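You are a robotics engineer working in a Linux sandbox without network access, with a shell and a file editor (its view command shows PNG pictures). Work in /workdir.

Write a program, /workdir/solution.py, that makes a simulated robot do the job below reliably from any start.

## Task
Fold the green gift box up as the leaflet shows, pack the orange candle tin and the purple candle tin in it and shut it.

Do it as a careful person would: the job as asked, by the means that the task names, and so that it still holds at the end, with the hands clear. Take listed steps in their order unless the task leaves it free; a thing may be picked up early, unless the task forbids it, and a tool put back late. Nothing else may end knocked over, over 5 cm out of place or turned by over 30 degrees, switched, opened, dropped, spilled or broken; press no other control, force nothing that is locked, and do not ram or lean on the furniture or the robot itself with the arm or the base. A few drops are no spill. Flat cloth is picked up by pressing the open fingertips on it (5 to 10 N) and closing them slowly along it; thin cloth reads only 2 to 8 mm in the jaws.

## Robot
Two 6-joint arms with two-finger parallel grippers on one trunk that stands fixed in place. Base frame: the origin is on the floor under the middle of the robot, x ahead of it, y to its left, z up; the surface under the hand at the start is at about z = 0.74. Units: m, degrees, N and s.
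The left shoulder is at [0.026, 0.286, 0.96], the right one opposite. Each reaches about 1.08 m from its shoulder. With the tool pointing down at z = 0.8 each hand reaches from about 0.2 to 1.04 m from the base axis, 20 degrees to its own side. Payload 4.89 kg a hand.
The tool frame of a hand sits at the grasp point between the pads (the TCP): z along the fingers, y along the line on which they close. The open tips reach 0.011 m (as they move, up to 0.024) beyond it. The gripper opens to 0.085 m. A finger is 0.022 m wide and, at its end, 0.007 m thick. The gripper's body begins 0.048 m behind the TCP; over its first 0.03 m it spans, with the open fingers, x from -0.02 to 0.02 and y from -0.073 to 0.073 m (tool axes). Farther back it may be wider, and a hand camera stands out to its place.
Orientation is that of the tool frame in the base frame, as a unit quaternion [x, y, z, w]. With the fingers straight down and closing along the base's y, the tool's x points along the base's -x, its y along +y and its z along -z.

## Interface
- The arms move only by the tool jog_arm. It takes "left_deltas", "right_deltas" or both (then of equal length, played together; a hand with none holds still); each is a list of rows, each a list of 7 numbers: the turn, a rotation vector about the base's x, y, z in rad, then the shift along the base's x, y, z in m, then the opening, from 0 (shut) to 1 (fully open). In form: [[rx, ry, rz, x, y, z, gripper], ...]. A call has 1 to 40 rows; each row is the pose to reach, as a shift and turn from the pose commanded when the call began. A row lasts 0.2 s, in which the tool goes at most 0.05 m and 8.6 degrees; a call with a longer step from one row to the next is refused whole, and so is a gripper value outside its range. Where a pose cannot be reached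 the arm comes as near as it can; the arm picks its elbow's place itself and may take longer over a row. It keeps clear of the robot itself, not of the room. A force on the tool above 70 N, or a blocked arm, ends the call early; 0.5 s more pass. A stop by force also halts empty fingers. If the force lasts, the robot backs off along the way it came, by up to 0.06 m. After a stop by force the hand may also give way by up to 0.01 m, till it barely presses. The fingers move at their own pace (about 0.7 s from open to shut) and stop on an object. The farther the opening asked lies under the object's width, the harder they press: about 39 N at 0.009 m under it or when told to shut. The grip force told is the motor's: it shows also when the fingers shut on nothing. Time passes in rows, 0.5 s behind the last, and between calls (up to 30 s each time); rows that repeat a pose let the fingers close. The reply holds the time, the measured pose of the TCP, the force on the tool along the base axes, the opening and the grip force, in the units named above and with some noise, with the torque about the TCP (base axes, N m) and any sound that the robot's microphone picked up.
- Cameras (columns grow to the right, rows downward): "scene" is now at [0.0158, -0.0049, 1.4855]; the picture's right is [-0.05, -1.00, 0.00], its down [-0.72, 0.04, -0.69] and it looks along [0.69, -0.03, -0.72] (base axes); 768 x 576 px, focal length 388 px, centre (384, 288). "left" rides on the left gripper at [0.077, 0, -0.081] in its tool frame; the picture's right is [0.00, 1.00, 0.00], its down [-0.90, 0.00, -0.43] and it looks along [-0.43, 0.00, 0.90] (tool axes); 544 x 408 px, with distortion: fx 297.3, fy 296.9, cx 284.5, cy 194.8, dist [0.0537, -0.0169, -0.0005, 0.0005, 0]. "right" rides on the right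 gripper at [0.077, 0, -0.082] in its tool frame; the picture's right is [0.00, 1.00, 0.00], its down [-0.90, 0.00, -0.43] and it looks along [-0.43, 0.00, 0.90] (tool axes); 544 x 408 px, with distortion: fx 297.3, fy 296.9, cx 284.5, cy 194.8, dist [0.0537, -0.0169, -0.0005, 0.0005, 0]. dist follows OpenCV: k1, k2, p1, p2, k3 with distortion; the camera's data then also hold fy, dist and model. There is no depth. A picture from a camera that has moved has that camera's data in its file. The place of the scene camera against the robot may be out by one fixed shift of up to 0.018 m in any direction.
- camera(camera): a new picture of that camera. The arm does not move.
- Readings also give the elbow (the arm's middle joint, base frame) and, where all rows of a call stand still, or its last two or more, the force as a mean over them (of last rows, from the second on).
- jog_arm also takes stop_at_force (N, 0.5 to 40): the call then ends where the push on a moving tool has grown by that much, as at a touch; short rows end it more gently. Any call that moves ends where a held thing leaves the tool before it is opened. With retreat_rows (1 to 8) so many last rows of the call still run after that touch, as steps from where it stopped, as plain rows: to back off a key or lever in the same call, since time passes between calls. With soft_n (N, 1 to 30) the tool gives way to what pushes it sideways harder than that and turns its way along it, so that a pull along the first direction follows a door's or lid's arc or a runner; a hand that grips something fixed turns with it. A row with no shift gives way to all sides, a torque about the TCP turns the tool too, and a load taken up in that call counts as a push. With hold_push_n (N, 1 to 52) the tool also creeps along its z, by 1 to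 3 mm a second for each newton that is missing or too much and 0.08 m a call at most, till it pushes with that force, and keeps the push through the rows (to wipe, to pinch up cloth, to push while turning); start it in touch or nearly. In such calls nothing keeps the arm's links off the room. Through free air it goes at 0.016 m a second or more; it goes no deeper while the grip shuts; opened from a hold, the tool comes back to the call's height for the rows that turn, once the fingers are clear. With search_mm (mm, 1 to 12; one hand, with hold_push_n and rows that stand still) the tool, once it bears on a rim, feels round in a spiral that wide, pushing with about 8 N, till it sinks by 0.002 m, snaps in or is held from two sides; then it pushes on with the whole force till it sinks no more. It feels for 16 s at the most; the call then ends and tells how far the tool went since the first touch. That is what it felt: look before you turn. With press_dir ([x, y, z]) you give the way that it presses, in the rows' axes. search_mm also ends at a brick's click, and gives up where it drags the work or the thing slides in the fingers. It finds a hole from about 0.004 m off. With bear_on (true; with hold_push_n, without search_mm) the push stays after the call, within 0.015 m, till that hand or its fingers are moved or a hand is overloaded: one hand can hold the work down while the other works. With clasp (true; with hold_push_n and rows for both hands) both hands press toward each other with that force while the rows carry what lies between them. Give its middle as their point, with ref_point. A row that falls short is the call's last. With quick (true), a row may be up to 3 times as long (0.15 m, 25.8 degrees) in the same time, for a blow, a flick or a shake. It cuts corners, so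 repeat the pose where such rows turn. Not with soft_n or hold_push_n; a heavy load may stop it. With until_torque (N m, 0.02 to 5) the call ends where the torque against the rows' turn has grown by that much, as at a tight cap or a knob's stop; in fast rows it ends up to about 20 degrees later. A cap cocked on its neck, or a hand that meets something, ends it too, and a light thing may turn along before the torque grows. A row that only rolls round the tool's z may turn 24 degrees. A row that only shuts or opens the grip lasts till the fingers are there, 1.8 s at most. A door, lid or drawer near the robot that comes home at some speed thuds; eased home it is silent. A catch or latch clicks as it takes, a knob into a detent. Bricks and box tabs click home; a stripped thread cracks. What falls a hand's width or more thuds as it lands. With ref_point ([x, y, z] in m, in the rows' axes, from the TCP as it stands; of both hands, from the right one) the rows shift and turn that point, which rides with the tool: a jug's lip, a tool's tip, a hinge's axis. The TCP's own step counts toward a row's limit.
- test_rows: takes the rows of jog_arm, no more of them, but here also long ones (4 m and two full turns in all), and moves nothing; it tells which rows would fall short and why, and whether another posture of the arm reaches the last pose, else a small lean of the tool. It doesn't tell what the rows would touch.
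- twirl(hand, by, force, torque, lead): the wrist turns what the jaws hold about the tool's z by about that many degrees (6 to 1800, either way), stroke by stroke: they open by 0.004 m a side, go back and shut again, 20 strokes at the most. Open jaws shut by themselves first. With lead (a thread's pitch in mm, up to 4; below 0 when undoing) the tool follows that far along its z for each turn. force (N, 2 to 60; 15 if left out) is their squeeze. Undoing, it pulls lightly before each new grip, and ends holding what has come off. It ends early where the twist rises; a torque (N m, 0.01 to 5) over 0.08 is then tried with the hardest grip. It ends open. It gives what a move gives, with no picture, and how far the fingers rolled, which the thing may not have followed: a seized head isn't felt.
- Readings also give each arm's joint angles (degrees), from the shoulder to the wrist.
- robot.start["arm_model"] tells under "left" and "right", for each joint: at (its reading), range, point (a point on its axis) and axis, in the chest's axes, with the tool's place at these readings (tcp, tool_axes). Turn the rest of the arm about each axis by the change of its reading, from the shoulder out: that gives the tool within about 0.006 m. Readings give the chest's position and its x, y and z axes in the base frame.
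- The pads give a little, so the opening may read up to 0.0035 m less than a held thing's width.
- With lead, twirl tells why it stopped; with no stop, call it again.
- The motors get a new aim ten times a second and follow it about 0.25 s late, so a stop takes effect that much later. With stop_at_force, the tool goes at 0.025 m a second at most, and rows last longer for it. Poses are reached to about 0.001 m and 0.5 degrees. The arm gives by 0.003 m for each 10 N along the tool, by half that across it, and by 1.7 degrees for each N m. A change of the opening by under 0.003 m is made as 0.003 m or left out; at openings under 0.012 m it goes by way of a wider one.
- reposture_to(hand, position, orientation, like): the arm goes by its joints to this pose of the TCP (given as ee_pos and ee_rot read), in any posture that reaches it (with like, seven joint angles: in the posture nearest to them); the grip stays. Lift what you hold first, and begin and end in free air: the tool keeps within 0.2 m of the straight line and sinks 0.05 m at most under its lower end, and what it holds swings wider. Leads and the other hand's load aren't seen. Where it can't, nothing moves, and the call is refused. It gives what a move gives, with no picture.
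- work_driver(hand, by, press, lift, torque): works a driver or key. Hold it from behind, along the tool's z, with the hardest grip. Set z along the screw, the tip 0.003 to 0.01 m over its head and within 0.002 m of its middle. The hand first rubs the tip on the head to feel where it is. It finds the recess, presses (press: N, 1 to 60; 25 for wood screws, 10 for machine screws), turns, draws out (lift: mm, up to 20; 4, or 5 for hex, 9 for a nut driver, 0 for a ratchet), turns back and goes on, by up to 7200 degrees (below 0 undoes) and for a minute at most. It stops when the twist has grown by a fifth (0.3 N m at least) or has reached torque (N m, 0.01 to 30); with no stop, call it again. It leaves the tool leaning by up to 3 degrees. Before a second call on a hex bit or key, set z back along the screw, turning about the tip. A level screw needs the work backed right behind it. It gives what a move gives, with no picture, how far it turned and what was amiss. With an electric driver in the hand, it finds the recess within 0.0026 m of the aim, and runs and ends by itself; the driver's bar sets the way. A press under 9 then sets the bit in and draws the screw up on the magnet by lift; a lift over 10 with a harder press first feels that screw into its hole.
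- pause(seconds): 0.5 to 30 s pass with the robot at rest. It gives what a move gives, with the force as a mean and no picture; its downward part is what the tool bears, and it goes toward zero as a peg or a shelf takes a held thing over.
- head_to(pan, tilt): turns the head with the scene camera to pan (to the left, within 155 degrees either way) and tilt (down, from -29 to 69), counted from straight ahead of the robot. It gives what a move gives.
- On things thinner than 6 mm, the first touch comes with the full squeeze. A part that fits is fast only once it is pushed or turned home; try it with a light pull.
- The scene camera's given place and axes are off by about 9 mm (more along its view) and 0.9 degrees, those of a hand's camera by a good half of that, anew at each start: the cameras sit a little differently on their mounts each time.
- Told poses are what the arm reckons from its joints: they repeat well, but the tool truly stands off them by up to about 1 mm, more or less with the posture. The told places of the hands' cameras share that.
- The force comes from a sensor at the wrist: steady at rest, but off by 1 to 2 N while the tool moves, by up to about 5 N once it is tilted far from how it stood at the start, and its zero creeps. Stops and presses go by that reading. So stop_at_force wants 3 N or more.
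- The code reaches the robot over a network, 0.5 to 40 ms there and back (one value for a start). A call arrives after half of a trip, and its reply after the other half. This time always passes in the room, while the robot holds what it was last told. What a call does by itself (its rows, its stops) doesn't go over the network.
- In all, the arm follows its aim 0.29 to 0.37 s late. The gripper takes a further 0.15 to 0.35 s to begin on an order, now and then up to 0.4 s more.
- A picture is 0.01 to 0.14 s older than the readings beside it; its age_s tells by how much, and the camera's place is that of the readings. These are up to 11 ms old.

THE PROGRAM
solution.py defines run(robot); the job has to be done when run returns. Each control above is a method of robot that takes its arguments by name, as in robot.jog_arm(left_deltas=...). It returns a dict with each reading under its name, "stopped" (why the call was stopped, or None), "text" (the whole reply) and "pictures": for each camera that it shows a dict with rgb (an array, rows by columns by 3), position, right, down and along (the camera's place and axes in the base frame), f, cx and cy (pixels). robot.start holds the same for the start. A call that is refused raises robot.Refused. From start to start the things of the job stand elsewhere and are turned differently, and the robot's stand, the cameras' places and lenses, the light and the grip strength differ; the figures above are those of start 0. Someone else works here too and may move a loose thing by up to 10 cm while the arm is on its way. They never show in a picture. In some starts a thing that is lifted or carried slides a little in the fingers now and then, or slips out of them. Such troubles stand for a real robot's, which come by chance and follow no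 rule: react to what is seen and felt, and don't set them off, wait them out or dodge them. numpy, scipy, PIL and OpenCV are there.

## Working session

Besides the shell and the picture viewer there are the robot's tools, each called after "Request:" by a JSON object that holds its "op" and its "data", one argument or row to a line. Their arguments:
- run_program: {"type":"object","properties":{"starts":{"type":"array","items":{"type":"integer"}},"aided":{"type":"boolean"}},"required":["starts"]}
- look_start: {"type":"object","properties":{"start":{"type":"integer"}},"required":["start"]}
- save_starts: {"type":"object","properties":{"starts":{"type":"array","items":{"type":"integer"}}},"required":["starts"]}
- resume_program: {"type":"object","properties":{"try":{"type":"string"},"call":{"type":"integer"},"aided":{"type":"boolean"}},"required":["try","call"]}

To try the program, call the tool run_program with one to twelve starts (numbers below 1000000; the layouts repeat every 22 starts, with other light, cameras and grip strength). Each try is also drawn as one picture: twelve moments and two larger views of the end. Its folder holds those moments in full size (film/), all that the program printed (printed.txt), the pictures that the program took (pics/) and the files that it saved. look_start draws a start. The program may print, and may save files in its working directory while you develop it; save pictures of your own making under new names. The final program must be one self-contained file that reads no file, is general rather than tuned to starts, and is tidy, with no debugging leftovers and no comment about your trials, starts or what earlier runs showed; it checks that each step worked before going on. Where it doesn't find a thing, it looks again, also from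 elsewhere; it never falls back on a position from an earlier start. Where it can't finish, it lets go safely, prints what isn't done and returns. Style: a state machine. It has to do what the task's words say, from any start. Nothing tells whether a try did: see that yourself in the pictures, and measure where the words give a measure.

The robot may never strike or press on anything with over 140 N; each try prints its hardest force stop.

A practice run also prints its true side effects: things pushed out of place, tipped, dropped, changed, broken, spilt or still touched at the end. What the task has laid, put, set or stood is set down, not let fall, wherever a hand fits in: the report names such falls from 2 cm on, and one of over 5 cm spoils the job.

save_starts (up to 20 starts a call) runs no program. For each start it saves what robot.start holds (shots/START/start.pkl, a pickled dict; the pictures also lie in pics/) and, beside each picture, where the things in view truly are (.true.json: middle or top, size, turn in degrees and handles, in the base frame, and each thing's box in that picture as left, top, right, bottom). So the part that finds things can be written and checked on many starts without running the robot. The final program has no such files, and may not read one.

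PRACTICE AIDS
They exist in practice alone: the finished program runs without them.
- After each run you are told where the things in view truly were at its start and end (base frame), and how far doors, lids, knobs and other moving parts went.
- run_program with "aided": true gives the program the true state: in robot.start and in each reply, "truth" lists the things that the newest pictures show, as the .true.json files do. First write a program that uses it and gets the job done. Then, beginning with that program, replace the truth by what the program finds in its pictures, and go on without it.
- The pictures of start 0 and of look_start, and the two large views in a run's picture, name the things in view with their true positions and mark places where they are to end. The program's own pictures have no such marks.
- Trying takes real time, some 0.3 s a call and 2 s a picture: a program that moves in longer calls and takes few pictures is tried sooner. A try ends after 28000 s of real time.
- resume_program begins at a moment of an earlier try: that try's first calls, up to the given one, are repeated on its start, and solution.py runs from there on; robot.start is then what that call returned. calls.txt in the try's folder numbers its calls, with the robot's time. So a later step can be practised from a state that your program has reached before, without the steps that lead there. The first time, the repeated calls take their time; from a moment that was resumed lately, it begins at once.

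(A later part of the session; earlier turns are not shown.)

```bash
cd /workdir; cat src/d_plan.py src/e_job.py
```

```text
# ------------------------------------------------------------------ keeping clear

def tip_pose(p, z, x, width=0.0):
    """Tool pose whose fingertips, at that opening, are centred on p."""
    z = unit(z)
    return frame(np.array(p, float) - z * reach(width), z, x)


def watch_pose(eye, target, roll=0.0):
    """Tool pose that aims the hand's camera from a place at a point."""
    along = unit(np.subtract(target, eye))
    right = cross(along * (1, 1, 0), along)
    return frame(eye, along, right) @ turn(Z, roll) @ inv(frame((77, 0, -81), (-0.43, 0, 0.9), Y))


def flipped(T):
    """The same grasp with the hand's camera on the other side."""
    return T @ turn(Z, 180)


def backed(T, by):
    return T @ shift((0, 0, -by))


def raised(T, by):
    return shift((0, 0, by)) @ T


def swing(hand, A, B, t):
    """A pose between two others that lets the last wrist joint go the way it can."""
    z = unit((1 - t) * A[:3, 2] + t * B[:3, 2] - Z * t * (1 - t) * max(0, -A[:3, 2] @ B[:3, 2]) * 4)
    T = frame((1 - t) * A[:3, 3] + t * B[:3, 3], z, X if abs(z[0]) < 0.9 else Y)
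    roll = (1 - t) * arm_posture(hand, A)[0][5] + t * arm_posture(hand, B)[0][5] - arm_posture(hand, T)[0][5]
    return T @ turn(Z, roll if hand == 'right' else -roll)


class Room:
    """What the hands have to keep clear of, and ways through it."""

    def __init__(self, arms):
        self.arms = arms
        self.edge = None
        self.box = None
        self.things = np.zeros((0, 4))

    def balls(self, hand):
        return body_balls(hand, *self.arms.aim[hand])

    def clearance(self, hand, T, width, box=None, skip=(), other=None, tips=True):
        """Least margin of a pose to the arm's limits, the table, the box, the other arm and things."""
        q, _, spare = arm_posture(hand, T)
        balls = body_balls(hand, T, width)
        if not tips:
            balls = balls[balls[:, 3] > 6.6]
        over = balls[:, 2] - TABLE
        if self.edge is not None:
            outside = np.maximum(0, -apply(inv(self.edge), balls[:, :3])[:, 0])
            over = np.where(outside > 0, np.hypot(outside, np.maximum(over, 0)), over)
        margins = [posture_margin(q, spare), (over - balls[:, 3]).min()]
        near = balls[balls[:, 2] - balls[:, 3] < TABLE + 330]
        if box is not None and len(near):
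            margins.append(box.clearance(near, skip))
        if other is not None:
            margins.append(gap(balls, other) - 8)
        if len(self.things) and len(near):
            margins.append(gap(near, self.things))
        return min(margins)

    def score(self, hand, poses, width=3, skip=(), other=None):
        """Least margin along (tool pose, box) pairs of a move in which the fingertips may touch."""
        joints = np.array([arm_posture(hand, T)[0] for T, _ in poses])
        if np.abs(np.diff(joints, axis=0)).max(initial=0) > 150:
            return -100.0
        return min(self.clearance(hand, T, width, box, skip, other, tips=False) for T, box in poses)

    def free_rows(self, hand, stops, width):
        rows, (A, _) = [], self.arms.aim[hand]
        for B in stops:
            n = int(np.ceil(max(np.linalg.norm(B[:3, 3] - A[:3, 3]) / 45,
                                np.degrees(np.arccos(np.clip(A[:3, 2] @ B[:3, 2], -1, 1))) / 8,
                                abs(arm_posture(hand, A)[0][5] - arm_posture(hand, B)[0][5]) / 8, 1)))
            rows += tool_path((A, width), [(swing(hand, A, B, k / n), width) for k in range(1, n + 1)], 48, 8.4)
            A = B
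        return rows

    def route(self, hand, goal, width):
        """Rows that take a hand through free air to a pose: the first way that is clear, else the best."""
        start, other = self.arms.aim[hand][0], self.balls(OTHER[hand])
        ends = [self.clearance(hand, T, width, self.box, other=other) for T in (start, goal)]
        ways = [[goal]]
        for top in (TABLE + 140, TABLE + 220, TABLE + 300, TABLE + 370):
            def lifted(T):
                return raised(T, max(0, top - T[2, 3]))
            a, b = lifted(start), lifted(goal)
            ways += [[b, goal], [a, goal], [a, b, goal]]
            for via in (lifted(swing(hand, start, goal, t)) for t in (0.6, 0.8)):
                ways += [[via, goal], [a, via, backed(goal, 70), goal]]
            for out in (280, 420):
                via = frame((560, OUTWARD[hand] * out, top), -Z, swing(hand, a, b, 0.5)[:3, 0])
                ways += [[via, goal], [a, via, b, goal]]
        best = None
        for way in ways:
            rows = self.free_rows(hand, way, width)
            worst = 1e9
            for T, _ in rows[:-1]:
                allowed = min(12, *(e - 1 + 0.15 * np.linalg.norm(T[:3, 3] - E[:3, 3]) for e, E in zip(ends, (start, goal))))
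                worst = min(worst, self.clearance(hand, T, width, self.box, other=other) - allowed)
                if best and worst < best[0]:
                    break
            if best is None or worst > best[0]:
                best = (worst, rows)
            if worst >= 0:
                break
        if best[0] < -8:
            raise Trouble(f'no clear way for the {hand} hand')
        return best[1]

    def travel(self, hand, goal, width):
        self.arms.play({hand: self.route(hand, goal, width) + [(goal, width)]})
        if np.linalg.norm(self.arms.pose(hand)[:3, 3] - goal[:3, 3]) > 1.5:
            self.arms.sync(hand)
            self.arms.move(hand, [(goal, width)])

    def rest_pose(self, hand):
        """Out of the way, with the camera on the box."""
        return watch_pose((520, 430 * OUTWARD[hand], TABLE + 390), self.box.pose[:3, 3] + 50 * Z + 40 * self.box.pose[:3, 1])


def best_of(options, score, least=0.0, what='a step'):
    """The option with the highest score, which has to reach a least value."""
    scores = [score(o) for o in options]
    if max(scores, default=-np.inf) < least:
        raise Trouble(f'no room for {what} ({max(scores, default=0):.0f})')
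    return options[int(np.argmax(scores))]


# ------------------------------------------------------------------ handling card and tins

HAND_OF = {1: 'right', -1: 'left'}
TIN_WIDTH = 2 * TIN_RADIUS


def wall_grip(u, lean=0.0, depth=40.0):
    """Pinch on the front wall at u, with the hand leaning toward +u by `lean`."""
    return tip_pose((u, -54 - depth, 0), -vec(sin(lean), -cos(lean), 0), X)


def back_grip(s, u, v, lean):
    """Pinch from the lid's end of the blank, with the hand leaning toward side s."""
    return tip_pose((s * u, v, 0), -vec(s * sin(lean), cos(lean), 0), X)


def ear_grip(wall, s, lean, along=27.0, up=32.0):
    return back_grip(s, 85 + along, 54 + up, lean) if wall == 'back' else wall_grip(s * (85 + along), s * lean, up)


def tin_grip(lean, yaw):
    """Grip on a tin that stands at the origin; at yaw 0 the hand leans toward -y, with its camera that way."""
    tilt = turn(Z, yaw) @ turn(X, lean)
    return tip_pose((0, 0, 10), -tilt[:3, 2], -tilt[:3, 1], TIN_WIDTH)


def tin_balls(tins, lift=0.0):
    return np.array([(x + 17 * cos(a), y + 17 * sin(a), TABLE + lift + 11, 12)
                     for x, y in tins for a in range(0, 360, 45)]).reshape(-1, 4)


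def jaws(a, b, side):
    """(pose, opening) that puts the ends of the two pads at a and b; the camera is toward `side`."""
    width = np.linalg.norm(a - b)
    z = cross(side, a - b)
    return tip_pose((a + b) / 2, z * -np.sign(z[2]), side, width), width


def both_ways(G):
    return [G, flipped(G)]


def rest_angle(folded):
    """Where a crease that was held for a while springs back to."""
    return 0.64 * folded - 7


def steps(a, b, by=7.0):
    return np.linspace(a, b, int(np.ceil(abs(b - a) / by)) + 1)[1:]


def held(box, name, G):
    """(tool pose, box) with the grip G on a panel."""
    return box.frames[name] @ G, box


def carried(box, pose, n=6):
    return [box.changed(blend(box.pose, pose, k / n)) for k in range(n + 1)]


class Bench:
    """The two hands at the table: looking, and the ways of holding the card and the tins."""

    def __init__(self, robot):
        self.arms = Arms(robot)
        self.room = Room(self.arms)
        self.eyes = Eyes(self.arms)
        self.table = None
        self.grips = {}
        self.tins = {}
        self.taken_from = {}

    @property
    def box(self):
        return self.room.box

    def angle(self, hinge):
        return self.box.angles[hinge]

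    def place(self, inside, y, yaw):
        """Pose of the box with its middle so far inside the table's edge."""
        edge = self.room.edge
        return shift((*apply(edge, (inside, y, 0))[:2], TABLE + HALF)) @ turn(Z, yaw_of(edge) + yaw)

    def stands_at(self, pose, slack=1):
        """Whether the box is near enough to a pose; the way across the table's edge matters most."""
        off = (self.box.pose[:3, 3] - pose[:3, 3]) @ self.room.edge[:3, :3]
        return (np.abs([off[0], off[1], wrap(yaw_of(self.box.pose) - yaw_of(pose))]) < slack * vec(15, 30, 7)).all()

    def look(self, thorough=False):
        """Finds the box and the tins anew."""
        views = [self.eyes.view(camera) for camera in CAMERAS]
        self.room.box = locate(self.box, views, thorough)
        for colour in () if self.taken_from else TIN_HUES:
            self.spot_tin(colour, views)

    def spot_tin(self, colour, views):
        place, share = max((find_tin(view, colour) for view in views), key=lambda seen: seen[1])
        if share > 0.7:
            self.tins[colour] = place
            self.avoid_tins()
        return share > 0.7

    def seek_tin(self, colour):
        """Looks down on one part of the table after the other, beginning at the box."""
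        spots = [self.box.pose[:3, 3]] + [apply(self.room.edge, (220, y, 0)) for y in (250, -250, 0, 480, -480)]
        for spot in spots:
            hand = 'left' if spot[1] > 0 else 'right'
            self.room.travel(hand, watch_pose((spot[0] - 100, spot[1], TABLE + 420), spot, 90 * OUTWARD[hand]), OPEN)
            views = [self.eyes.view(camera) for camera in (hand, 'scene')]
            self.retire(hand)
            if self.spot_tin(colour, views):
                return
        raise Trouble(f'the {colour} tin is nowhere to be seen')

    def in_box(self, colour):
        """A tin's place (u, v) on the base of the box, or None if it stands elsewhere."""
        u, v, _ = apply(inv(self.box.pose), (*self.tins[colour], TABLE))
        return (u, v) if abs(u) < 66 and abs(v) < 42 else None

    def avoid_tins(self, but=None):
        self.room.things = tin_balls([place for c, place in self.tins.items() if c != but and not self.in_box(c)])

    def retire(self, hand):
        if hand in self.grips:
            self.unpinch(hand)
        self.room.travel(hand, self.room.rest_pose(hand), OPEN)

    def stand_back(self):
        for hand in sorted(HANDS, key=lambda h: h in self.grips):
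            self.retire(hand)
        self.look(thorough=True)

    def let_go(self):
        """Frees the hands wherever they are: a tin is put back, and card is let go."""
        arms = self.arms
        arms.loads.clear()
        for hand in sorted(HANDS, key=lambda h: h in self.grips):
            arms.sync(hand)
            T, width = arms.aim[hand]
            if hand in self.taken_from and abs(arms.width(hand) - TIN_WIDTH) < 3.5:
                home = self.taken_from[hand]
                arms.move(hand, [(raised(P, max(0, home[2, 3] + 110 - P[2, 3])), width) for P in (T, home)], step=20)
                self.set_down(hand, home, OPEN)
                self.lift_off(hand, 60)
            elif hand in self.grips:
                self.unpinch(hand)
            elif self.room.clearance(hand, T, width, self.box) < 15:
                if arms.width(hand) > width + 2:
                    arms.grip(hand, min(OPEN, arms.width(hand) + 14))
                arms.move(hand, [(backed(T, 60), arms.aim[hand][1])], step=15)
            self.taken_from.pop(hand, None)

    def approach(self, hand, aim, width):
        """Takes a hand to the pose aim(box), and follows the box if it has been moved meanwhile."""
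        for _ in range(3):
            T = aim(self.box)
            self.room.travel(hand, T, width)
            if not self.grips:
                self.look()
            if np.linalg.norm(aim(self.box)[:3, 3] - T[:3, 3]) < 8:
                return
        raise Trouble('the box does not stay where it is')

    def pinch(self, hand, name, G, opening=45, run_up=55, **ahead):
        """Pinches a panel; `ahead` gives creases as the closing fingers are to lift them."""
        def target(box):
            return box.changed(**ahead).frames[name] @ G
        self.approach(hand, lambda box: backed(target(box), run_up), opening)
        T = target(self.box)
        self.arms.move(hand, [(backed(T, run_up), opening), (T, opening)], step=15)
        self.grips[hand] = (name, G)
        self.arms.grip(hand, 0)
        self.note('pinch', hand)
        if not 1.2 < self.arms.width(hand) < 6:
            raise Trouble(f'the {hand} hand missed the card')
        self.arms.loads[hand] = 1.0
        self.room.box = self.box.changed(**ahead)

    def unpinch(self, hand, opening=38, back=58):
        self.arms.loads.pop(hand, None)
        del self.grips[hand]
        self.arms.grip(hand, opening)
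        self.arms.move(hand, [(backed(self.arms.aim[hand][0], back), opening)], step=20)

    def guide(self, hand, boxes, lift=0.0, **pace):
        """Takes a pinched panel through its places in a run of box states, and keeps the one that it got to."""
        name, G = self.grips[hand]
        poses = [raised(b.frames[name] @ G, lift) for b in boxes]
        try:
            self.arms.move(hand, [(T, 0) for T in poses], **pace)
        finally:
            self.room.box = boxes[int(np.argmin([np.linalg.norm(T - self.arms.aim[hand][0]) for T in poses]))]

    def carry(self, hand, pose, front):
        box = self.box.changed(front=front)
        self.guide(hand, [self.box] + carried(box, pose), lift=2, step=18, turn_step=6)
        self.note('carried', hand)

    def crease(self, hand, hinge, most, lift=0.0):
        """Bends a crease past its place, lets the card set, and eases it back to just above its rest."""
        box = self.box
        try:
            self.guide(hand, [box.changed(**{hinge: a}) for a in steps(box.angles[hinge], most)], lift)
            self.arms.pause(12)
            self.note('crease', hand)
        finally:
            rest = box.changed(**{hinge: rest_angle(self.angle(hinge))})
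            self.room.box = rest
        self.guide(hand, [box.changed(**{hinge: a}) for a in steps(most, rest_angle(most) + 6)], lift)
        self.room.box = rest

    def hold_front(self, s, pose):
        """The hand of side s takes the front wall. The left hand, whose wrist allows it, first brings the box to a pose."""
        hand = HAND_OF[s]
        if hand == 'right' and not self.stands_at(pose):
            self.hold_front(-1, pose)
            self.stand_back()
        if hand not in self.grips:
            way = carried(self.box, pose)
            G = best_of([G for lean in (30, 15) for G in both_ways(wall_grip(s * 40, s * lean, 36))], lambda G: s * G[0, 0] * 5 + min(
                5, self.room.score(hand, [held(b, 'front', G) for b in way], skip=('front',))), -10, 'holding the front wall')
            self.pinch(hand, 'front', G)
        if not self.stands_at(pose):
            self.carry(hand, pose, 88)
        self.guide(hand, [self.box], lift=-1)

    def hold_lid(self, s):
        """The hand of side s takes the lid by its corner."""
        hand, box = HAND_OF[s], self.box
        G = best_of(both_ways(back_grip(s, 52, 192, 45)), lambda G: s * G[0, 0] + self.room.score(
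            hand, [held(box.changed(back=a), 'lid', G) for a in (box.angles['back'], 92)],
            skip=('lid', 'tuck', 'wing' + SIDE[s])), what='holding the lid')
        self.pinch(hand, 'lid', G, 60, 70)

    def hold_tuck(self, s):
        hand = HAND_OF[s]
        G = best_of(both_ways(back_grip(s, 42, 256, 40)), lambda G: s * G[0, 0] + self.room.score(
            hand, [held(self.box, 'tuck', G)], skip=('tuck',)), what='holding the tuck')
        self.pinch(hand, 'tuck', G, 60, 60)

    def fold_flap(self, hand, name, grips, most):
        """Creases an ear, a wing or the tuck as far as there is room for."""
        box, other = self.box, self.room.balls(OTHER[hand])

        def score(option):
            G, far = option
            way = [held(box.changed(**{name: a}), name, G) for a in (*np.linspace(box.angles[name], far - 12, 4), far)]
            return min(self.room.score(hand, way, skip=(name,), other=other), 3) + (far - most) / 5
        G, far = best_of([(G, most - less) for grip in grips for G in both_ways(grip) for less in range(0, 25, 6)],
                         score, -5, 'folding the ' + name)
        self.pinch(hand, name, G)
        self.crease(hand, name, far)
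        self.unpinch(hand)

    def steady(self, s):
        """The hand of side s bears down on the outer edge of its side wall."""
        hand = HAND_OF[s]
        G = tip_pose((s * 94, -20, 66.5), -vec(s * sin(20), 0, cos(20)), s * X, 40)
        self.approach(hand, lambda box: raised(box.pose @ G, 25), 40)
        self.arms.move(hand, [(raised(self.box.pose @ G, up), 40) for up in (20, 2)], step=10)
        self.arms.play({hand: [self.arms.aim[hand]] * 6}, hold_push_n=20, bear_on=True, press_dir=[0, 0, -1])
        self.note('steady', hand)

    def lift_off(self, hand, by=30):
        T, width = self.arms.aim[hand]
        self.arms.move(hand, [(raised(T, by), width)], step=15)

    def grip_margin(self, hand, colour, place, G):
        """Room for a hand that comes down on a tin at a place."""
        self.avoid_tins(but=colour)
        T = shift((*place, TABLE)) @ G
        tips = apply(T, [(0, -50, 10), (0, 50, 10)])
        margin = min(self.room.score(hand, [(raised(T, up), self.box) for up in (0, 60)], OPEN), self.table.room(tips).min() + 3)
        self.avoid_tins()
        return margin

    def take_tin(self, hand, colour, G):
        """Comes over a tin, finds it with the hand's camera, and grips it."""
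        arms, expected = self.arms, self.tins[colour]
        self.room.travel(hand, shift((*expected, TABLE + 60)) @ G, OPEN)
        del self.tins[colour]
        if not self.spot_tin(colour, [self.eyes.view(hand)]) or np.linalg.norm(self.tins[colour] - expected) > 10:
            raise Trouble(f'the {colour} tin is not where it was')
        T = shift((*self.tins.pop(colour), TABLE)) @ G
        self.avoid_tins()
        arms.move(hand, [(raised(T, 50), OPEN), (raised(T, 15), OPEN)], step=20)
        if arms.move(hand, [(T, OPEN)], step=5, stop_at_force=12):
            raise Trouble(f'the {hand} hand met something by the {colour} tin')
        arms.grip(hand, TIN_WIDTH - 6)
        self.note('tin', hand)
        if abs(arms.width(hand) - TIN_WIDTH) > 3.5:
            raise Trouble(f'the {hand} hand missed the {colour} tin')
        arms.loads[hand] = TIN_WIDTH - 4.5
        self.taken_from[hand] = T

    def set_down(self, hand, T, opening):
        """Lowers the held tin till it stands, and opens the hand."""
        arms, width = self.arms, self.arms.aim[hand][1]
        arms.move(hand, [(raised(T, 14), width)], step=20)
        arms.move(hand, [(raised(T, -3), width)], step=3, stop_at_force=4)
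        self.note('set', hand)
        arms.loads.pop(hand, None)
        del self.taken_from[hand]
        arms.grip(hand, opening)
```

```bash
cd /workdir; cat src/f_main.py; cat dev/dbg.py dev/truthjob.py dev/r_truth.py
```

```text
# ------------------------------------------------------------------ the job

class State(Enum):
    SURVEY = 'finding the blank and the tins'
    PLACE = "sliding the blank to the table's edge"
    FRONT = 'folding the front wall'
    BACK = 'folding the back wall'
    EARS = 'folding the ears in'
    SIDES = 'rolling the side walls over the ears'
    PACK = 'packing the tins'
    WINGS = "folding the lid's wings"
    TUCK = 'folding the tuck flap'
    SHUT = 'shutting the lid'
    DONE = 'nothing'


LEAST = {'front': 78, 'back': 62, 'frontear': 72, 'backear': 56, 'wing': 72, 'tuck': 40, 'lid': 84}
TRIES = 7
ROLL_PLANE = -14.0
PRESS_SPOTS = np.array([(-190, 12, 0), (190, 12, 0), (-122, 15, 0), (122, 15, 0), (0, -88, 0), (0, 200, 0)], float)


def side_wall(s):
    return [name + SIDE[s] for name in ('outer', 'top', 'inner')]


class Job(Bench):
    """The state machine. Each state does what is left of its step, checks it, and names the next state."""

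    def __init__(self, robot):
        super().__init__(robot)
        self.failures = (Trouble, robot.Refused)
        self.presses = Counter()
        self.locked = set()

    def run(self, state=State.SURVEY):
        handlers = {State.SURVEY: self.survey, State.PLACE: self.place_blank, State.FRONT: self.fold_front,
                    State.BACK: self.fold_back, State.EARS: self.fold_ears, State.SIDES: self.fold_sides,
                    State.PACK: self.pack, State.WINGS: self.fold_wings, State.TUCK: self.fold_tuck,
                    State.SHUT: self.shut}
        tries, upset = Counter(), False
        while state is not State.DONE and tries[state] < TRIES + 3 * (state is State.PACK):
            tries[state] += 1
            try:
                if upset:
                    self.recover(state)
                upset = False
                self.note(state.name)
                state = handlers[state]()
            except self.failures as trouble:
                print(f'While {state.value}: {trouble}.')
                self.note_trouble(trouble)
                upset = True
        if state is State.DONE:
            print('The box is folded, packed and shut.')
        else:
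            self.give_up(state)

    def recover(self, state):
        """Lets go, looks at everything, and puts the tins and the box back where the state can work on them."""
        self.let_go()
        if state is not State.SURVEY:
            self.stand_back()
        if state in (State.FRONT, State.BACK, State.EARS, State.SIDES):
            self.clear_tins([])
        if state in (State.SIDES, State.PACK, State.WINGS, State.TUCK, State.SHUT) and not self.stands_at(self.work_pose, 2):
            self.hold_front(-1, self.work_pose)
            self.stand_back()

    def give_up(self, state):
        try:
            self.let_go()
            for hand in HANDS if self.box else ():
                self.retire(hand)
        except self.failures as trouble:
            print(f'While letting go: {trouble}.')
        states = list(State)
        print('Not done: ' + ', '.join(s.value for s in states[states.index(state):-1]) + '.')

    # Where the box stands for the front wall, for the back wall, and for all that follows.

    @property
    def front_pose(self):
        return self.place(56, -50, -100)

    @property
    def back_pose(self):
        return self.place(97, -85, 28)

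    @property
    def work_pose(self):
        return self.place(np.clip(665 - self.room.edge[0, 3], 75, 120), 0, -90)

    def survey(self):
        """Finds the blank, sets the cameras right by its known outline, and maps the table."""
        arms, eyes, room = self.arms, self.eyes, self.room
        for hand in HANDS:
            room.travel(hand, frame((430, 480 * OUTWARD[hand], TABLE + 320), -Z, -X), OPEN)
        for pan in (0, 30, -30):
            arms.turn_head(pan, 46)
            scene = eyes.view('scene')
            room.box = find_blank(scene)
            if room.box:
                break
        else:
            raise Trouble('the blank is not in view')
        middle, views = card_points(room.box).mean(0), []
        for hand in HANDS:
            eye = vec(min(middle[0] - 60, 680), middle[1] + 60 * OUTWARD[hand], TABLE + 400)
            for roll in (-135, -45, 45, 120):
                poses = [watch_pose(eye + back * vec(-1, OUTWARD[hand], -0.3), middle, roll * OUTWARD[hand]) for back in range(0, 200, 20)]
                for T in [T for T in poses if room.clearance(hand, T, OPEN) > 15][:1]:
                    room.travel(hand, T, OPEN)
                    views.append(eyes.view(hand))
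            self.retire(hand)
            views.append(eyes.view(hand))
        room.box, found = eyes.calibrate(find_blank(views[0]) or room.box, views + [scene])
        self.note_survey(views + [scene], found)
        if found < 0.8:
            raise Trouble('the pictures of the blank do not agree')
        room.edge = find_edge(scene)
        if room.edge is None:
            raise Trouble("the table's edge is not in view")
        for colour in TIN_HUES:
            if not self.spot_tin(colour, [scene] + views):
                self.seek_tin(colour)
        self.table = TableMap(scene, room.edge, room.box, self.tins.values())
        return State.PLACE

    def place_blank(self):
        """Clears the tins out of the blank's way and slides it till its front wall overhangs the table."""
        for _ in range(5):
            if self.stands_at(self.front_pose):
                self.clear_tins([])
                return State.FRONT
            way, grips = self.plan_stroke(self.front_pose)
            self.clear_tins(way)
            self.slide(way, grips)
        raise Trouble('the blank does not follow the hands')

    def plan_stroke(self, goal):
        """The blank's way to a pose, or as much of it as two hands can do at once, and where they press on it."""
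        start, edge, room = self.box.pose, self.room.edge, self.room
        turning = wrap(yaw_of(goal) - yaw_of(start))
        outline = np.vstack([outline_points(name)[0][::3] for name in PANELS])

        def press(hand, spot, way):
            inside = min(apply(inv(edge) @ B, spot)[0] for B in way)
            out = OUTWARD[hand] * way[2][1, :3]
            grips = [tip_pose(spot + HALF * Z, -Z, turn(Z, a)[:3, :3] @ out) for a in (0, -60, 60)]
            scores = [room.score(hand, [(raised(B @ G, 20), None) for B in way], 0) for G in grips]
            return min(max(scores), inside - 20), grips[int(np.argmax(np.minimum(scores, 20)))]
        options = []
        for part, bulge in [(p, b) for p in (1, 0.7, 0.5, 0.3) for b in (0, -50, 50, 100)]:
            way = [shift(start[:3, 3] + t * (goal[:3, 3] - start[:3, 3]) + 4 * t * (1 - t) * bulge * edge[:3, 0])
                   @ turn(Z, yaw_of(start) + t * turning) for t in np.linspace(0, part, 9)]
            free = [self.table.room(apply(B, outline)).min() for B in way]
            presses = [[(spot, *press(hand, spot, way[::2])) for spot in PRESS_SPOTS] for hand in HANDS]
            for (a, left_margin, L), (b, right_margin, R) in product(*presses):
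                span, margin = np.linalg.norm(a - b), min(12, left_margin, right_margin, min(free) - min(25, free[0]) + 12)
                if span > 220 and margin > -15:
                    apart = min(gap(body_balls('left', B @ L, 0), body_balls('right', B @ R, 0)) for B in way[::4])
                    options.append((2 * min(margin, apart - 40) + 25 * part + span / 100 - abs(bulge) / 40, way, {'left': L, 'right': R}))
            if any(score > 25 + 25 * part for score, _, _ in options):
                break
        return best_of(options, lambda o: o[0], 0, 'sliding the blank')[1:]

    def slide(self, way, grips):
        """Both hands press their shut fingertips on the blank and draw it along."""
        arms = self.arms

        def both(poses, sunk, **pace):
            arms.play({h: tool_path(arms.aim[h], [(raised(B @ grips[h], -sunk[h]), 0) for B in poses], **pace) for h in HANDS})
        for hand in HANDS:
            self.room.travel(hand, raised(way[0] @ grips[hand], 60), 0)
        self.look()
        if self.stands_at(way[0]) and not self.tins_in_way(self.swept(way)):
            both([self.box.pose], dict.fromkeys(HANDS, -8), step=25)
            both([self.box.pose] * 3, dict.fromkeys(HANDS, 3), step=3)
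            sunk = {h: 3 + np.clip((12 - arms.force(h)[2]) / 3, -3, 4) for h in HANDS}
            self.note('touch', *HANDS)
            length = max(np.linalg.norm((way[-1] @ G - way[0] @ G)[:3, 3]) for G in grips.values())
            fine = [blend(A, B, t) for A, B in zip(way, way[1:]) for t in steps(0, 1, 60 / (length + 1))]
            both([self.box.pose] + fine + way[-1:], sunk)
            self.room.box = self.box.changed(way[-1])
            self.note('slid', *HANDS)
            both(way[-1:], dict.fromkeys(HANDS, -40), step=15)
        self.stand_back()

    def swept(self, way):
        """Points that the blank passes on its way, or the card and the hands in later steps."""
        flat = Box(self.front_pose)
        boxes = [flat.changed(B) for B in way] + carried(flat, self.back_pose) + carried(flat.changed(self.back_pose), self.work_pose)
        return np.vstack([card_points(b)[::2] for b in boxes] + [apply(self.work_pose, [(u, 0, 0) for u in range(-320, 321, 20)])])

    def tins_in_way(self, swept):
        return [c for c, place in self.tins.items() if cdist([place], swept[:, :2]).min() < TIN_RADIUS + 25]

    def clear_tins(self, way):
        """Parks each tin that stands where the blank or a hand will pass, or too far off to be packed."""
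        swept = self.swept(way)
        for colour in TIN_HUES:
            if colour not in self.tins:
                self.seek_tin(colour)
        for colour in sorted(self.tins, key=lambda c: abs(self.tins[c][1])):
            if colour in self.tins_in_way(swept) or self.packing_grip(colour, self.tins[colour], 4)[0] < 5:
                self.park(colour, swept)

    def packing_grip(self, colour, place, lean):
        """Margin, hand and grip for taking a tin with the lean that it is packed with."""
        hand = 'left' if place[1] > 0 else 'right'
        options = [(min(self.grip_margin(hand, colour, place, tin_grip(lean, yaw_of(self.work_pose) + more)), 12) - abs(more) / 30, more)
                   for more in (0, -30, 30, -60, 60)]
        margin, more = max(options)
        return margin, hand, tin_grip(lean, yaw_of(self.work_pose) + more)

    def park(self, colour, swept):
        """Moves a tin to the nearest free place from which it can be packed."""
        arms, start = self.arms, self.tins[colour]
        others = [place for c, place in self.tins.items() if c != colour]
        spots = np.array([apply(self.room.edge, (x, y, 0))[:2] for x in range(70, 340, 15) for y in range(-480, 481, 15)])
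        free = np.minimum(self.table.room(spots) - 60, cdist(spots, swept[:, :2]).min(1) - TIN_RADIUS - 40)
        if others:
            free = np.minimum(free, cdist(spots, others).min(1) - 120)
        cost = np.linalg.norm(spots - start, axis=1) - 30 * np.minimum(free, 0)
        goal = next((p for p in spots[np.argsort(cost)[:120]] if self.packing_grip(colour, p, 4)[0] > 8), None)
        if goal is None:
            raise Trouble(f'no free place for the {colour} tin')
        options = [(hand, G, lean) for hand in HANDS for lean in (10, 25, 40) for yaw in range(-150, -29, 30)
                   for G in both_ways(tin_grip(lean, yaw))]
        hand, G, _ = best_of(options, lambda o: min(12, *(self.grip_margin(o[0], colour, p, o[1]) for p in (start, goal))) - o[2] / 15,
                             -3, f'moving the {colour} tin')
        self.take_tin(hand, colour, G)
        on_way = tin_balls(np.linspace(start, goal, 12), 15)
        lift = 15 if self.box.clearance(on_way) > 6 and (not others or gap(on_way, tin_balls(others)) > 25) else 100
        T, width = arms.aim[hand]
        down = shift((*goal, TABLE)) @ G
        arms.move(hand, [(raised(T, lift), width), (raised(down, lift), width)], step=20)
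        self.set_down(hand, down, OPEN)
        self.lift_off(hand, 60)
        self.spot_tin(colour, [self.eyes.view(hand)])
        self.retire(hand)

    def fold_front(self):
        """The left hand takes the overhanging front wall and creases it against the table."""
        if self.angle('front') > LEAST['front']:
            return State.BACK
        if self.angle('front') < 35 and not self.stands_at(self.front_pose):
            return State.PLACE
        hand, begin, pose = 'left', max(13, self.angle('front')), self.place(68, -20, -54)
        way = [self.box.changed(front=begin)] + carried(self.box.changed(front=72), pose, 3)
        way += [way[-1].changed(front=a) for a in (100, 125, 148)] + carried(way[-1].changed(front=88), self.back_pose, 4)
        G = best_of(both_ways(wall_grip(-30, 0, 42)), lambda G: self.room.score(hand, [(held(b, 'front', G)[0], None) for b in way]),
                    what='folding the front wall')
        self.pinch(hand, 'front', G, 50, 38, front=begin)
        self.carry(hand, pose, 72)
        self.crease(hand, 'front', 148, lift=2)
        self.room.box = self.box.changed(frontearL=-9, frontearR=-9)
        return State.BACK

    def fold_back(self):
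        """With the box turned so that its left back ear overhangs, the left hand creases the back wall by that ear."""
        hand, name = 'left', 'backearL'
        if self.angle('back') > LEAST['back']:
            return State.EARS
        if not self.stands_at(self.back_pose):
            self.hold_front(-1, self.back_pose)
            self.stand_back()
        if self.angle('front') < LEAST['front']:
            return State.FRONT
        box, begin = self.box, max(12, self.angle('back'))
        G = best_of(both_ways(ear_grip('back', -1, 47, 21, 30)), lambda G: self.room.score(
            hand, [(held(box.changed(back=a), name, G)[0], None) for a in (begin, 60, 100, 135)]), -5, 'folding the back wall')
        self.pinch(hand, name, G, 50, 52, back=begin)
        self.crease(hand, 'back', 135, lift=1)
        self.unpinch(hand, back=45)
        self.stand_back()
        return State.BACK

    def fold_ears(self):
        """On each side in turn one hand creases the ears, while the other holds the front wall."""
        for s in (1, -1):
            ears = {wall: wall + 'ear' + SIDE[s] for wall in ('back', 'front')}
            todo = [wall for wall, name in ears.items() if self.angle(name) < LEAST[wall + 'ear']]
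            if todo:
                self.hold_front(-s, self.work_pose)
                for wall in todo:
                    self.look()
                    leans, most = ((30, 35, 42), 124) if wall == 'back' else ((15, 25), 140)
                    self.fold_flap(HAND_OF[s], ears[wall], [ear_grip(wall, s, lean) for lean in leans], most)
                self.stand_back()
                if any(self.angle(name) < LEAST[wall + 'ear'] for wall, name in ears.items()):
< truncated lines 295-361 >
...p=4)
        arms.move(hand, way[2:], step=10)
        self.note('up', hand)

    def roll_side(self, s):
        """One finger stays behind the outer wall while the other goes over it and rolls the inner wall down."""
        def on_inner(fold, d):
            top = min(90, 0.72 * fold)
            return (vec(88.3, 67) + 6.8 * vec(-sin(top), cos(top)) + d * vec(-sin(fold), cos(fold))
                    + HALF * vec(cos(fold), sin(fold)))
        way = [((90, 45), vec(90, 45) + w * vec(-sin(30), cos(30))) for w in (20, 45, 71)]
        way += [((90, z), on_inner(fold, 45)) for fold, z in ((67, 45), (90, 45), (112, 42))]
        way += [((90, on_inner(fold, 43)[1]), on_inner(fold, 43)) for fold in (135, 150)]
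        self.arms.move(HAND_OF[s], [self.astride(s, *pads) for pads in way for _ in range(3)], step=8, turn_step=6)
        self.note('150', HAND_OF[s])

    def lock_side(self, s):
        """Squeezes the double wall shut, rocking the tabs free where they drag, and presses them home from its top.

        Returns whether the wall could be squeezed shut.
        """
        arms, hand = self.arms, HAND_OF[s]
        arms.move(hand, [self.astride(s, (90, z), (90 - w, z)) for w, z in ((24, 28), (19, 28), (14, 27), (10, 27)) for _ in range(4)])
        arms.grip(hand, 3)
        self.note('squeezed', hand)
        T = arms.aim[hand][0]
        for _ in range(3):
            if arms.width(hand) > 12:
                rocked = self.astride(s, (90, 26), (80, 28.4))[0]
                arms.move(hand, [(rocked, 3)] * 3 + [(T, 3)], turn_step=3)
                self.note('rocked', hand)
        squeezed = arms.width(hand) < 12
        self.room.box = self.box.changed(**dict.fromkeys(side_wall(s) + ['frontear' + SIDE[s], 'backear' + SIDE[s]], 90))
        arms.grip(hand, 24)
        over = self.beside(s, (84.5, 80), (0, -1))
        arms.move(hand, [(raised(over, 8), 24)], step=20)
        arms.grip(hand, 0)
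        arms.move(hand, [(raised(over, -26), 0)], step=3, stop_at_force=22)
        self.note('pressed', hand)
        arms.move(hand, [(raised(over, 20), 0)])
        return squeezed

    def pack(self):
        """The first tin is set down in the middle and pushed aside, which leaves room for the second."""
        for colour in TIN_HUES:
            if colour not in self.tins:
                self.seek_tin(colour)
        packed = [self.in_box(colour) for colour in self.tins if self.in_box(colour)]
        if len(packed) == len(TIN_HUES):
            return State.WINGS
        colour = max((c for c in self.tins if not self.in_box(c)), key=lambda c: self.tins[c][1])
        margin, hand, G = self.packing_grip(colour, self.tins[colour], 4 if packed else 15)
        if margin < 0:
            self.park(colour, card_points(self.box))
        elif packed and abs(packed[0][0]) < 35:
            self.push_aside(*packed[0])
        else:
            s = -np.sign(packed[0][0]) if packed else -OUTWARD[hand]
            inside = shift((s * 16, -8, HALF)) @ tin_grip(4, 27 * s) if packed else shift((s * 13, 9, HALF)) @ tin_grip(15, 0)
            self.take_tin(hand, colour, G)
            self.lift_off(hand, 110)
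            self.approach(hand, lambda box: raised(box.pose @ inside, 110), self.arms.aim[hand][1])
            self.set_down(hand, self.box.pose @ inside, 60)
            self.lift_off(hand, 85)
            self.spot_tin(colour, [self.eyes.view(hand)])
        self.stand_back()
        return State.PACK

    def push_aside(self, u, v):
        """Shut fingers push the tin at (u, v) toward the nearer side wall, while the other hand steadies the box."""
        s = 1 if u > 0 else -1
        hand, tilt = HAND_OF[s], tin_grip(15, 0)
        self.steady(-s)
        behind, v = max(abs(u) - 41, -37), np.clip(v, -12, 12)
        push = [self.box.pose @ tip_pose((s * out, v, z), tilt[:3, 2], tilt[:3, 0])
                for out, z in ((behind, 90), (behind, 30), (behind, 9), (7, 9), (-3, 12), (-3, 90))]
        self.room.travel(hand, push[0], 0)
        self.arms.move(hand, [(push[1], 0)], step=15)
        if self.arms.move(hand, [(push[2], 0)], step=5, stop_at_force=10):
            raise Trouble('there is no room behind the tin')
        self.arms.move(hand, [(T, 0) for T in push[3:]], step=10)
        self.lift_off(OTHER[hand])

    def fold_wings(self):
        for s in (-1, 1):
            name = 'wing' + SIDE[s]
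            if self.angle(name) < LEAST['wing']:
                self.hold_tuck(-s)
                self.fold_flap(HAND_OF[s], name, [back_grip(s, 113, 182, lean) for lean in (50, 55)], 150)
                self.stand_back()
                if self.angle(name) < LEAST['wing']:
                    return State.WINGS
        return State.TUCK

    def fold_tuck(self):
        if self.angle('tuck') < LEAST['tuck']:
            self.steady(-1)
            self.fold_flap('right', 'tuck', [back_grip(1, 15, 252, lean) for lean in (0, 15)], 110)
            self.lift_off('left')
            self.stand_back()
        return State.SHUT if self.angle('tuck') > LEAST['tuck'] else State.TUCK

    def shut(self):
        """Takes the lid's front edge between the fingers, squeezes the tuck in and lowers it into the box."""
        arms, hand = self.arms, 'right'
        upright = 90 - self.angle('back')
        if self.angle('lid') - upright > LEAST['lid']:
            return State.DONE
        self.steady(-1)
        box = self.box
        B, ajar, tuck = box.pose, box.angles['lid'] - upright, box.angles['tuck']

        def points(lid, tuck, back=33):
            F = box.changed(np.eye(4), lid=lid + upright, tuck=tuck).frames
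            return apply(F['lid'], (0, 225.5 - back, -HALF)), apply(F['tuck'], (0, 225.5 + 33, -HALF))

        def pushing(lid, tilt, width, back=33):
            a = points(lid, tuck, back)[0]
            return B @ jaws(a, a - width * vec(0, cos(tilt), sin(tilt)), X)[0], width

        def squeezing(lid, tuck):
            T, width = jaws(*points(lid, tuck), X)
            return B @ T, width
        if ajar < 66:
            way = [pushing(lid, tilt, 84, back) for lid, tilt, back in (
                (-8, -10, 15), (0, -10, 15), (12, -12, 15), (24, -15, 15), (35, -20, 16), (46, -24, 20)) if lid > min(ajar, 55) - 16]
            way += [pushing(46, -24, 84)]
            way += 3 * [squeezing(46, tuck)]
            way += [squeezing(*fold) for fold in ((46, 70), (46, 85), (46, 97), (47, 108), (50, 118), (56, 120), (64, 116))
                    for _ in range(5) if fold[1] > tuck]
            way += [pushing(66, 20, 50)] * 4 + [pushing(68, 5, 55)] * 2
        else:
            way = [pushing(ajar - 8, -10, 55)]
        self.room.travel(hand, raised(way[0][0], 60), way[0][1])
        arms.move(hand, way[:1], step=20)
        self.room.box = box.changed(lid=max(ajar, 40))
        arms.move(hand, way[1:] + [pushing(78, -10, 55), pushing(86, -18, 55)], step=6, turn_step=4)
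        self.note('down', hand)
        arms.move(hand, [pushing(99, -18, 55)], step=3, stop_at_force=8)
        self.note('home', hand)
        self.room.box = box.changed(lid=90 + upright, tuck=90, wingL=90, wingR=90)
        arms.pause(15)
        arms.move(hand, [(raised(arms.aim[hand][0], 30), 55)], step=3)
        self.lift_off('left')
        self.stand_back()
        return State.SHUT

# ---- development helpers
import pickle
np.set_printoptions(precision=1, suppress=True, linewidth=200)
TN={'front wall':'front','back wall':'back','lid':'lid','tuck flap':'tuck'}
for _s,_n in(('R','right'),('L','left')):
    for _a,_b in(('front ear','frontear'),('back ear','backear'),('lid wing','wing'),('outer wall','outer'),('wall top','top'),('inner wall','inner')): TN[_n+' '+_a]=_b+_s
def true_box(truth,old=None):
    ang=dict(old.angles) if old else {}; P=[];Q=[]; pose=old.pose if old else None; seen=[]
    for t in truth or []:
        n=t['name'][15:]
        if t['name']=='green gift box':
            pose=shift((*(1000*np.array(t['centre'][:2])),740+HALF))@turn(Z,t['yaw']); P+=[(0,0)]*2;Q+=[t['centre'][:2]]*2; tilt=(t['tilt'],t['centre'][2])
        if n in TN and t['name'].startswith('green'):
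            ang[TN[n]]=t['now']; seen.append((TN[n],t))
    b=Box(pose,ang); F=Box(np.eye(4),ang).frames
    for n,t in seen:
        if n in('front','back','outerL','outerR'): P.append(PANELS[n].hinge[:2]); Q.append(t['pivot'][:2])
    if len(P)>=5:
        P=np.array(P,float);Q=1000*np.array(Q);p=P-P.mean(0);q=Q-Q.mean(0)
        y=azimuth(((p*q).sum(),(p[:,0]*q[:,1]-p[:,1]*q[:,0]).sum())); y0=azimuth(pose[:3,0]); y=y0+np.clip(wrap(y-y0),-.5,.5)
        R=turn(Z,y); b.pose=shift((*(Q.mean(0)-R[:2,:2]@P.mean(0)),740+HALF))@R
    b.seen=[n for n,_ in seen]
    return b
ONLY=()
def tstr(truth):
    s=' '.join('%s%.0f'%(TN[t['name'][15:]].replace('backear','be').replace('frontear','fe').replace('inner','in').replace('outer','out'),t['now']) for t in sorted(truth or [],key=lambda t:t['name']) if t['name'][15:] in TN and t['name'].startswith('green') and abs(t['now'])>0.9 and (not ONLY or TN[t['name'][15:]] in ONLY))
    return s+' '+' '.join('@%d,%d,%d y%d t%d'%(*np.round(1000*np.array(t['centre'])),t['yaw'],t['tilt']) for t in truth or [] if t['name']=='green gift box')
def rep(A,tag,hands='',B=None):
    s=tag
    for h in HANDS:
        if h[0] in hands:
            T=A.pose(h); f=A.force(h); p=T[:3,3]+T[:3,2]*reach(A.width(h))
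            if B is not None: p=apply(inv(B),p); f=f@B[:3,:3]
            s+=' %s%s F%s w%.0f'%(h[0],np.round(p).astype(int),np.round(f).astype(int),A.width(h))
    print(s,'|',tstr(A.reply.get('truth')),(A.reply.get('stopped') or '')[:22])
def tip(p,z,x,w=0):
    z=unit(z); return frame(np.array(p,float)-z*reach(w),z,x)
def why(room,hand,T,width,box=None,skip=(),other=None,tips=False):
    q,_,spare=arm_posture(hand,T); balls=body_balls(hand,T,width)
    if not tips: balls=balls[balls[:,3]>6.6]
    s='post %.0f q=%s table %.0f'%(posture_margin(q,spare),np.round(q).astype(int),(balls[:,2]-TABLE-balls[:,3]).min())
    if box is not None:
        d={n:box.clearance(balls,[m for m in PANELS if m!=n]) for n in PANELS if n not in skip}
        s+=' '+' '.join('%s %.0f'%(n,v) for n,v in d.items() if v<12)
    if other is not None: s+=' other %.0f'%gap(balls,other)
    return s
import builtins
say=builtins.print
def to_file():
    f=open('dev.txt','w')
    globals()['print']=lambda *a,**k: say(*a,file=f,flush=True)
def finish(J):
    say(open('dev.txt').read().splitlines()[-1]); say('END',J.box and ' '.join('%s%.0f'%(h,J.box.angles[h]) for h in ('lid','tuck','outerL','outerR')),'clicks',J.arms.clicks)
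class Spy:
    def __init__(s,r): s.r=r; s.start=r.start; s.Refused=r.Refused; s.verbose=False; s.n=0
    def __getattr__(s,n):
        f=getattr(s.r,n)
        def g(**k):
            s.n+=1; r=f(**k); h=[l for l in r.get('text','').split('\n') if l.startswith('heard')]
            if h: print('   >>',s.n,r['time_s'],*h,tstr(r.get('truth')))
            if r.get('stopped') and 'as much as was asked' not in r['stopped']: print('   !!',s.n,r['time_s'],r['stopped'][:110])
            if s.verbose: print('     .',s.n,n,*[h[0]+str(np.round(1000*np.array(r[h+'_ee_pos'])).astype(int))+str(np.round(r[h+'_wrist_force']).astype(int)) for h in HANDS if h+'_deltas' in k],tstr(r.get('truth')))
            return r
        return g
class DEyes(Eyes):
    truth=[]
    def view(s,camera):
        v=super().view(camera); v.call=s.arms.robot.n; v.truth=s.arms.reply.get('truth') or []; return v
def pack_views(views): return [(v.camera,v.call,v.blockers.astype(np.float32)) for v in views]
def merged(views):
    out={}
    for v in views:
        for t in v.truth: out[(t['name'],str(np.round(t['centre'],2)) if t['name']=='candle tin' else 0)]=t
    return list(out.values())
class TJob(Job):
    drive=False
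    def __init__(s,robot):
        super().__init__(Spy(robot)); s.eyes=DEyes(s.arms); s.log=[]; s.tbox=None
        if robot.start.get('truth'): s.tbox=true_box(robot.start['truth'])
    def save(s,*rec):
        s.log.append(rec); pickle.dump(s.log,open('log.pkl','wb'))
    def note_survey(s,views,found):
        e=''
        if s.tbox: s.tbox=true_box(merged(views),s.tbox); e=(s.box.pose[:2,3]-s.tbox.pose[:2,3],'%.1f'%wrap(yaw_of(s.box.pose)-yaw_of(s.tbox.pose)))
        print('survey found %.2f'%found,e,s.eyes.mounts); s.save('survey',pack_views(views),s.box.pose,dict(s.eyes.mounts),merged(views))
    def look(s,thorough=False):
        views=[s.eyes.view(c) for c in CAMERAS]; tr=merged(views); guess=s.box
        if tr: s.tbox=true_box(tr,guess)
        s.save('look',pack_views(views),(guess.pose,guess.angles),thorough,tr,list(s.grips))
        if s.drive: s.room.box=s.tbox; print(s.arms.robot.n,'look |',tstr(tr))
        else:
            s.room.box=b=locate(guess,views,thorough)
            if tr: print(s.arms.robot.n,'look err',b.pose[:2,3]-s.tbox.pose[:2,3],'%.1f'%wrap(yaw_of(b.pose)-yaw_of(s.tbox.pose)),*['%s%+.0f'%(h,b.angles[h]-s.tbox.angles[h]) for h in s.tbox.seen if abs(b.angles[h]-s.tbox.angles[h])>3.5],'|',tstr(tr))
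            else: print(s.arms.robot.n,'look',b.pose[:2,3],'%.1f'%yaw_of(b.pose),*['%s%.0f'%(h,a) for h,a in b.angles.items() if abs(a)>2.5])
        old=dict(s.tins)
        for c in () if s.taken_from else TIN_HUES:
            s.spot_tin(c,views)
            if c in s.tins and (c not in old or np.linalg.norm(old[c]-s.tins[c])>6): print('   tin',c,s.tins[c],np.array(s.in_box(c) or []))
    def spot_tin(s,c,views):
        r=super().spot_tin(c,views); tt=[1000*np.array(t['centre'][:2]) for t in merged(views) if t['name']=='candle tin']
        if len(views)!=3: print('   tin',c,views[0].camera,r,s.tins.get(c),min((s.tins[c]-t for t in tt),key=np.linalg.norm) if r and tt else '',np.array(r and s.in_box(c) or []))
        return r
    def note_trouble(s,e):
        import traceback; m=' '.join(['TROUBLE',str(s.arms.robot.n),str(e)[:120],'/'.join(x.name for x in traceback.extract_tb(e.__traceback__)[1:])]); print(m); say(m)
        if s.box: rep(s.arms,'   at','lr',s.box.pose)
    def note(s,tag,*hands):
        if tag.isupper(): print('==',tag,'after call',s.arms.robot.n,'t',s.arms.reply['time_s']); s.save('state',tag,s.arms.robot.n,{k:v for k,v in s.__dict__.items() if k in('tins','locked','grips')} and pickle.dumps((s.tins,s.locked,s.presses,s.grips,s.box and (s.box.pose,s.box.angles),s.room.edge,s.eyes.mounts,s.table and s.table.distances,s.arms.aim,s.arms.loads)))
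        else: rep(s.arms,'%d %s'%(s.arms.robot.n,tag),''.join(h[0] for h in hands),s.box.pose)
    def restore(s,blob):
        s.tins,s.locked,_,s.grips,b,s.room.edge,m,d,s.arms.aim,s.arms.loads=pickle.loads(blob); s.room.box=Box(*b); s.eyes.mounts.update(m)
        s.table=TableMap.__new__(TableMap); s.table.distances=d; s.avoid_tins()
def resumed(robot,drive=False):
    J=TJob(robot); J.restore(BLOB); J.arms.robot.n=CALL0; J.drive=drive; J.tbox=J.box; return J
def run(robot):
    to_file(); J=TJob(robot); J.run(); finish(J)
```

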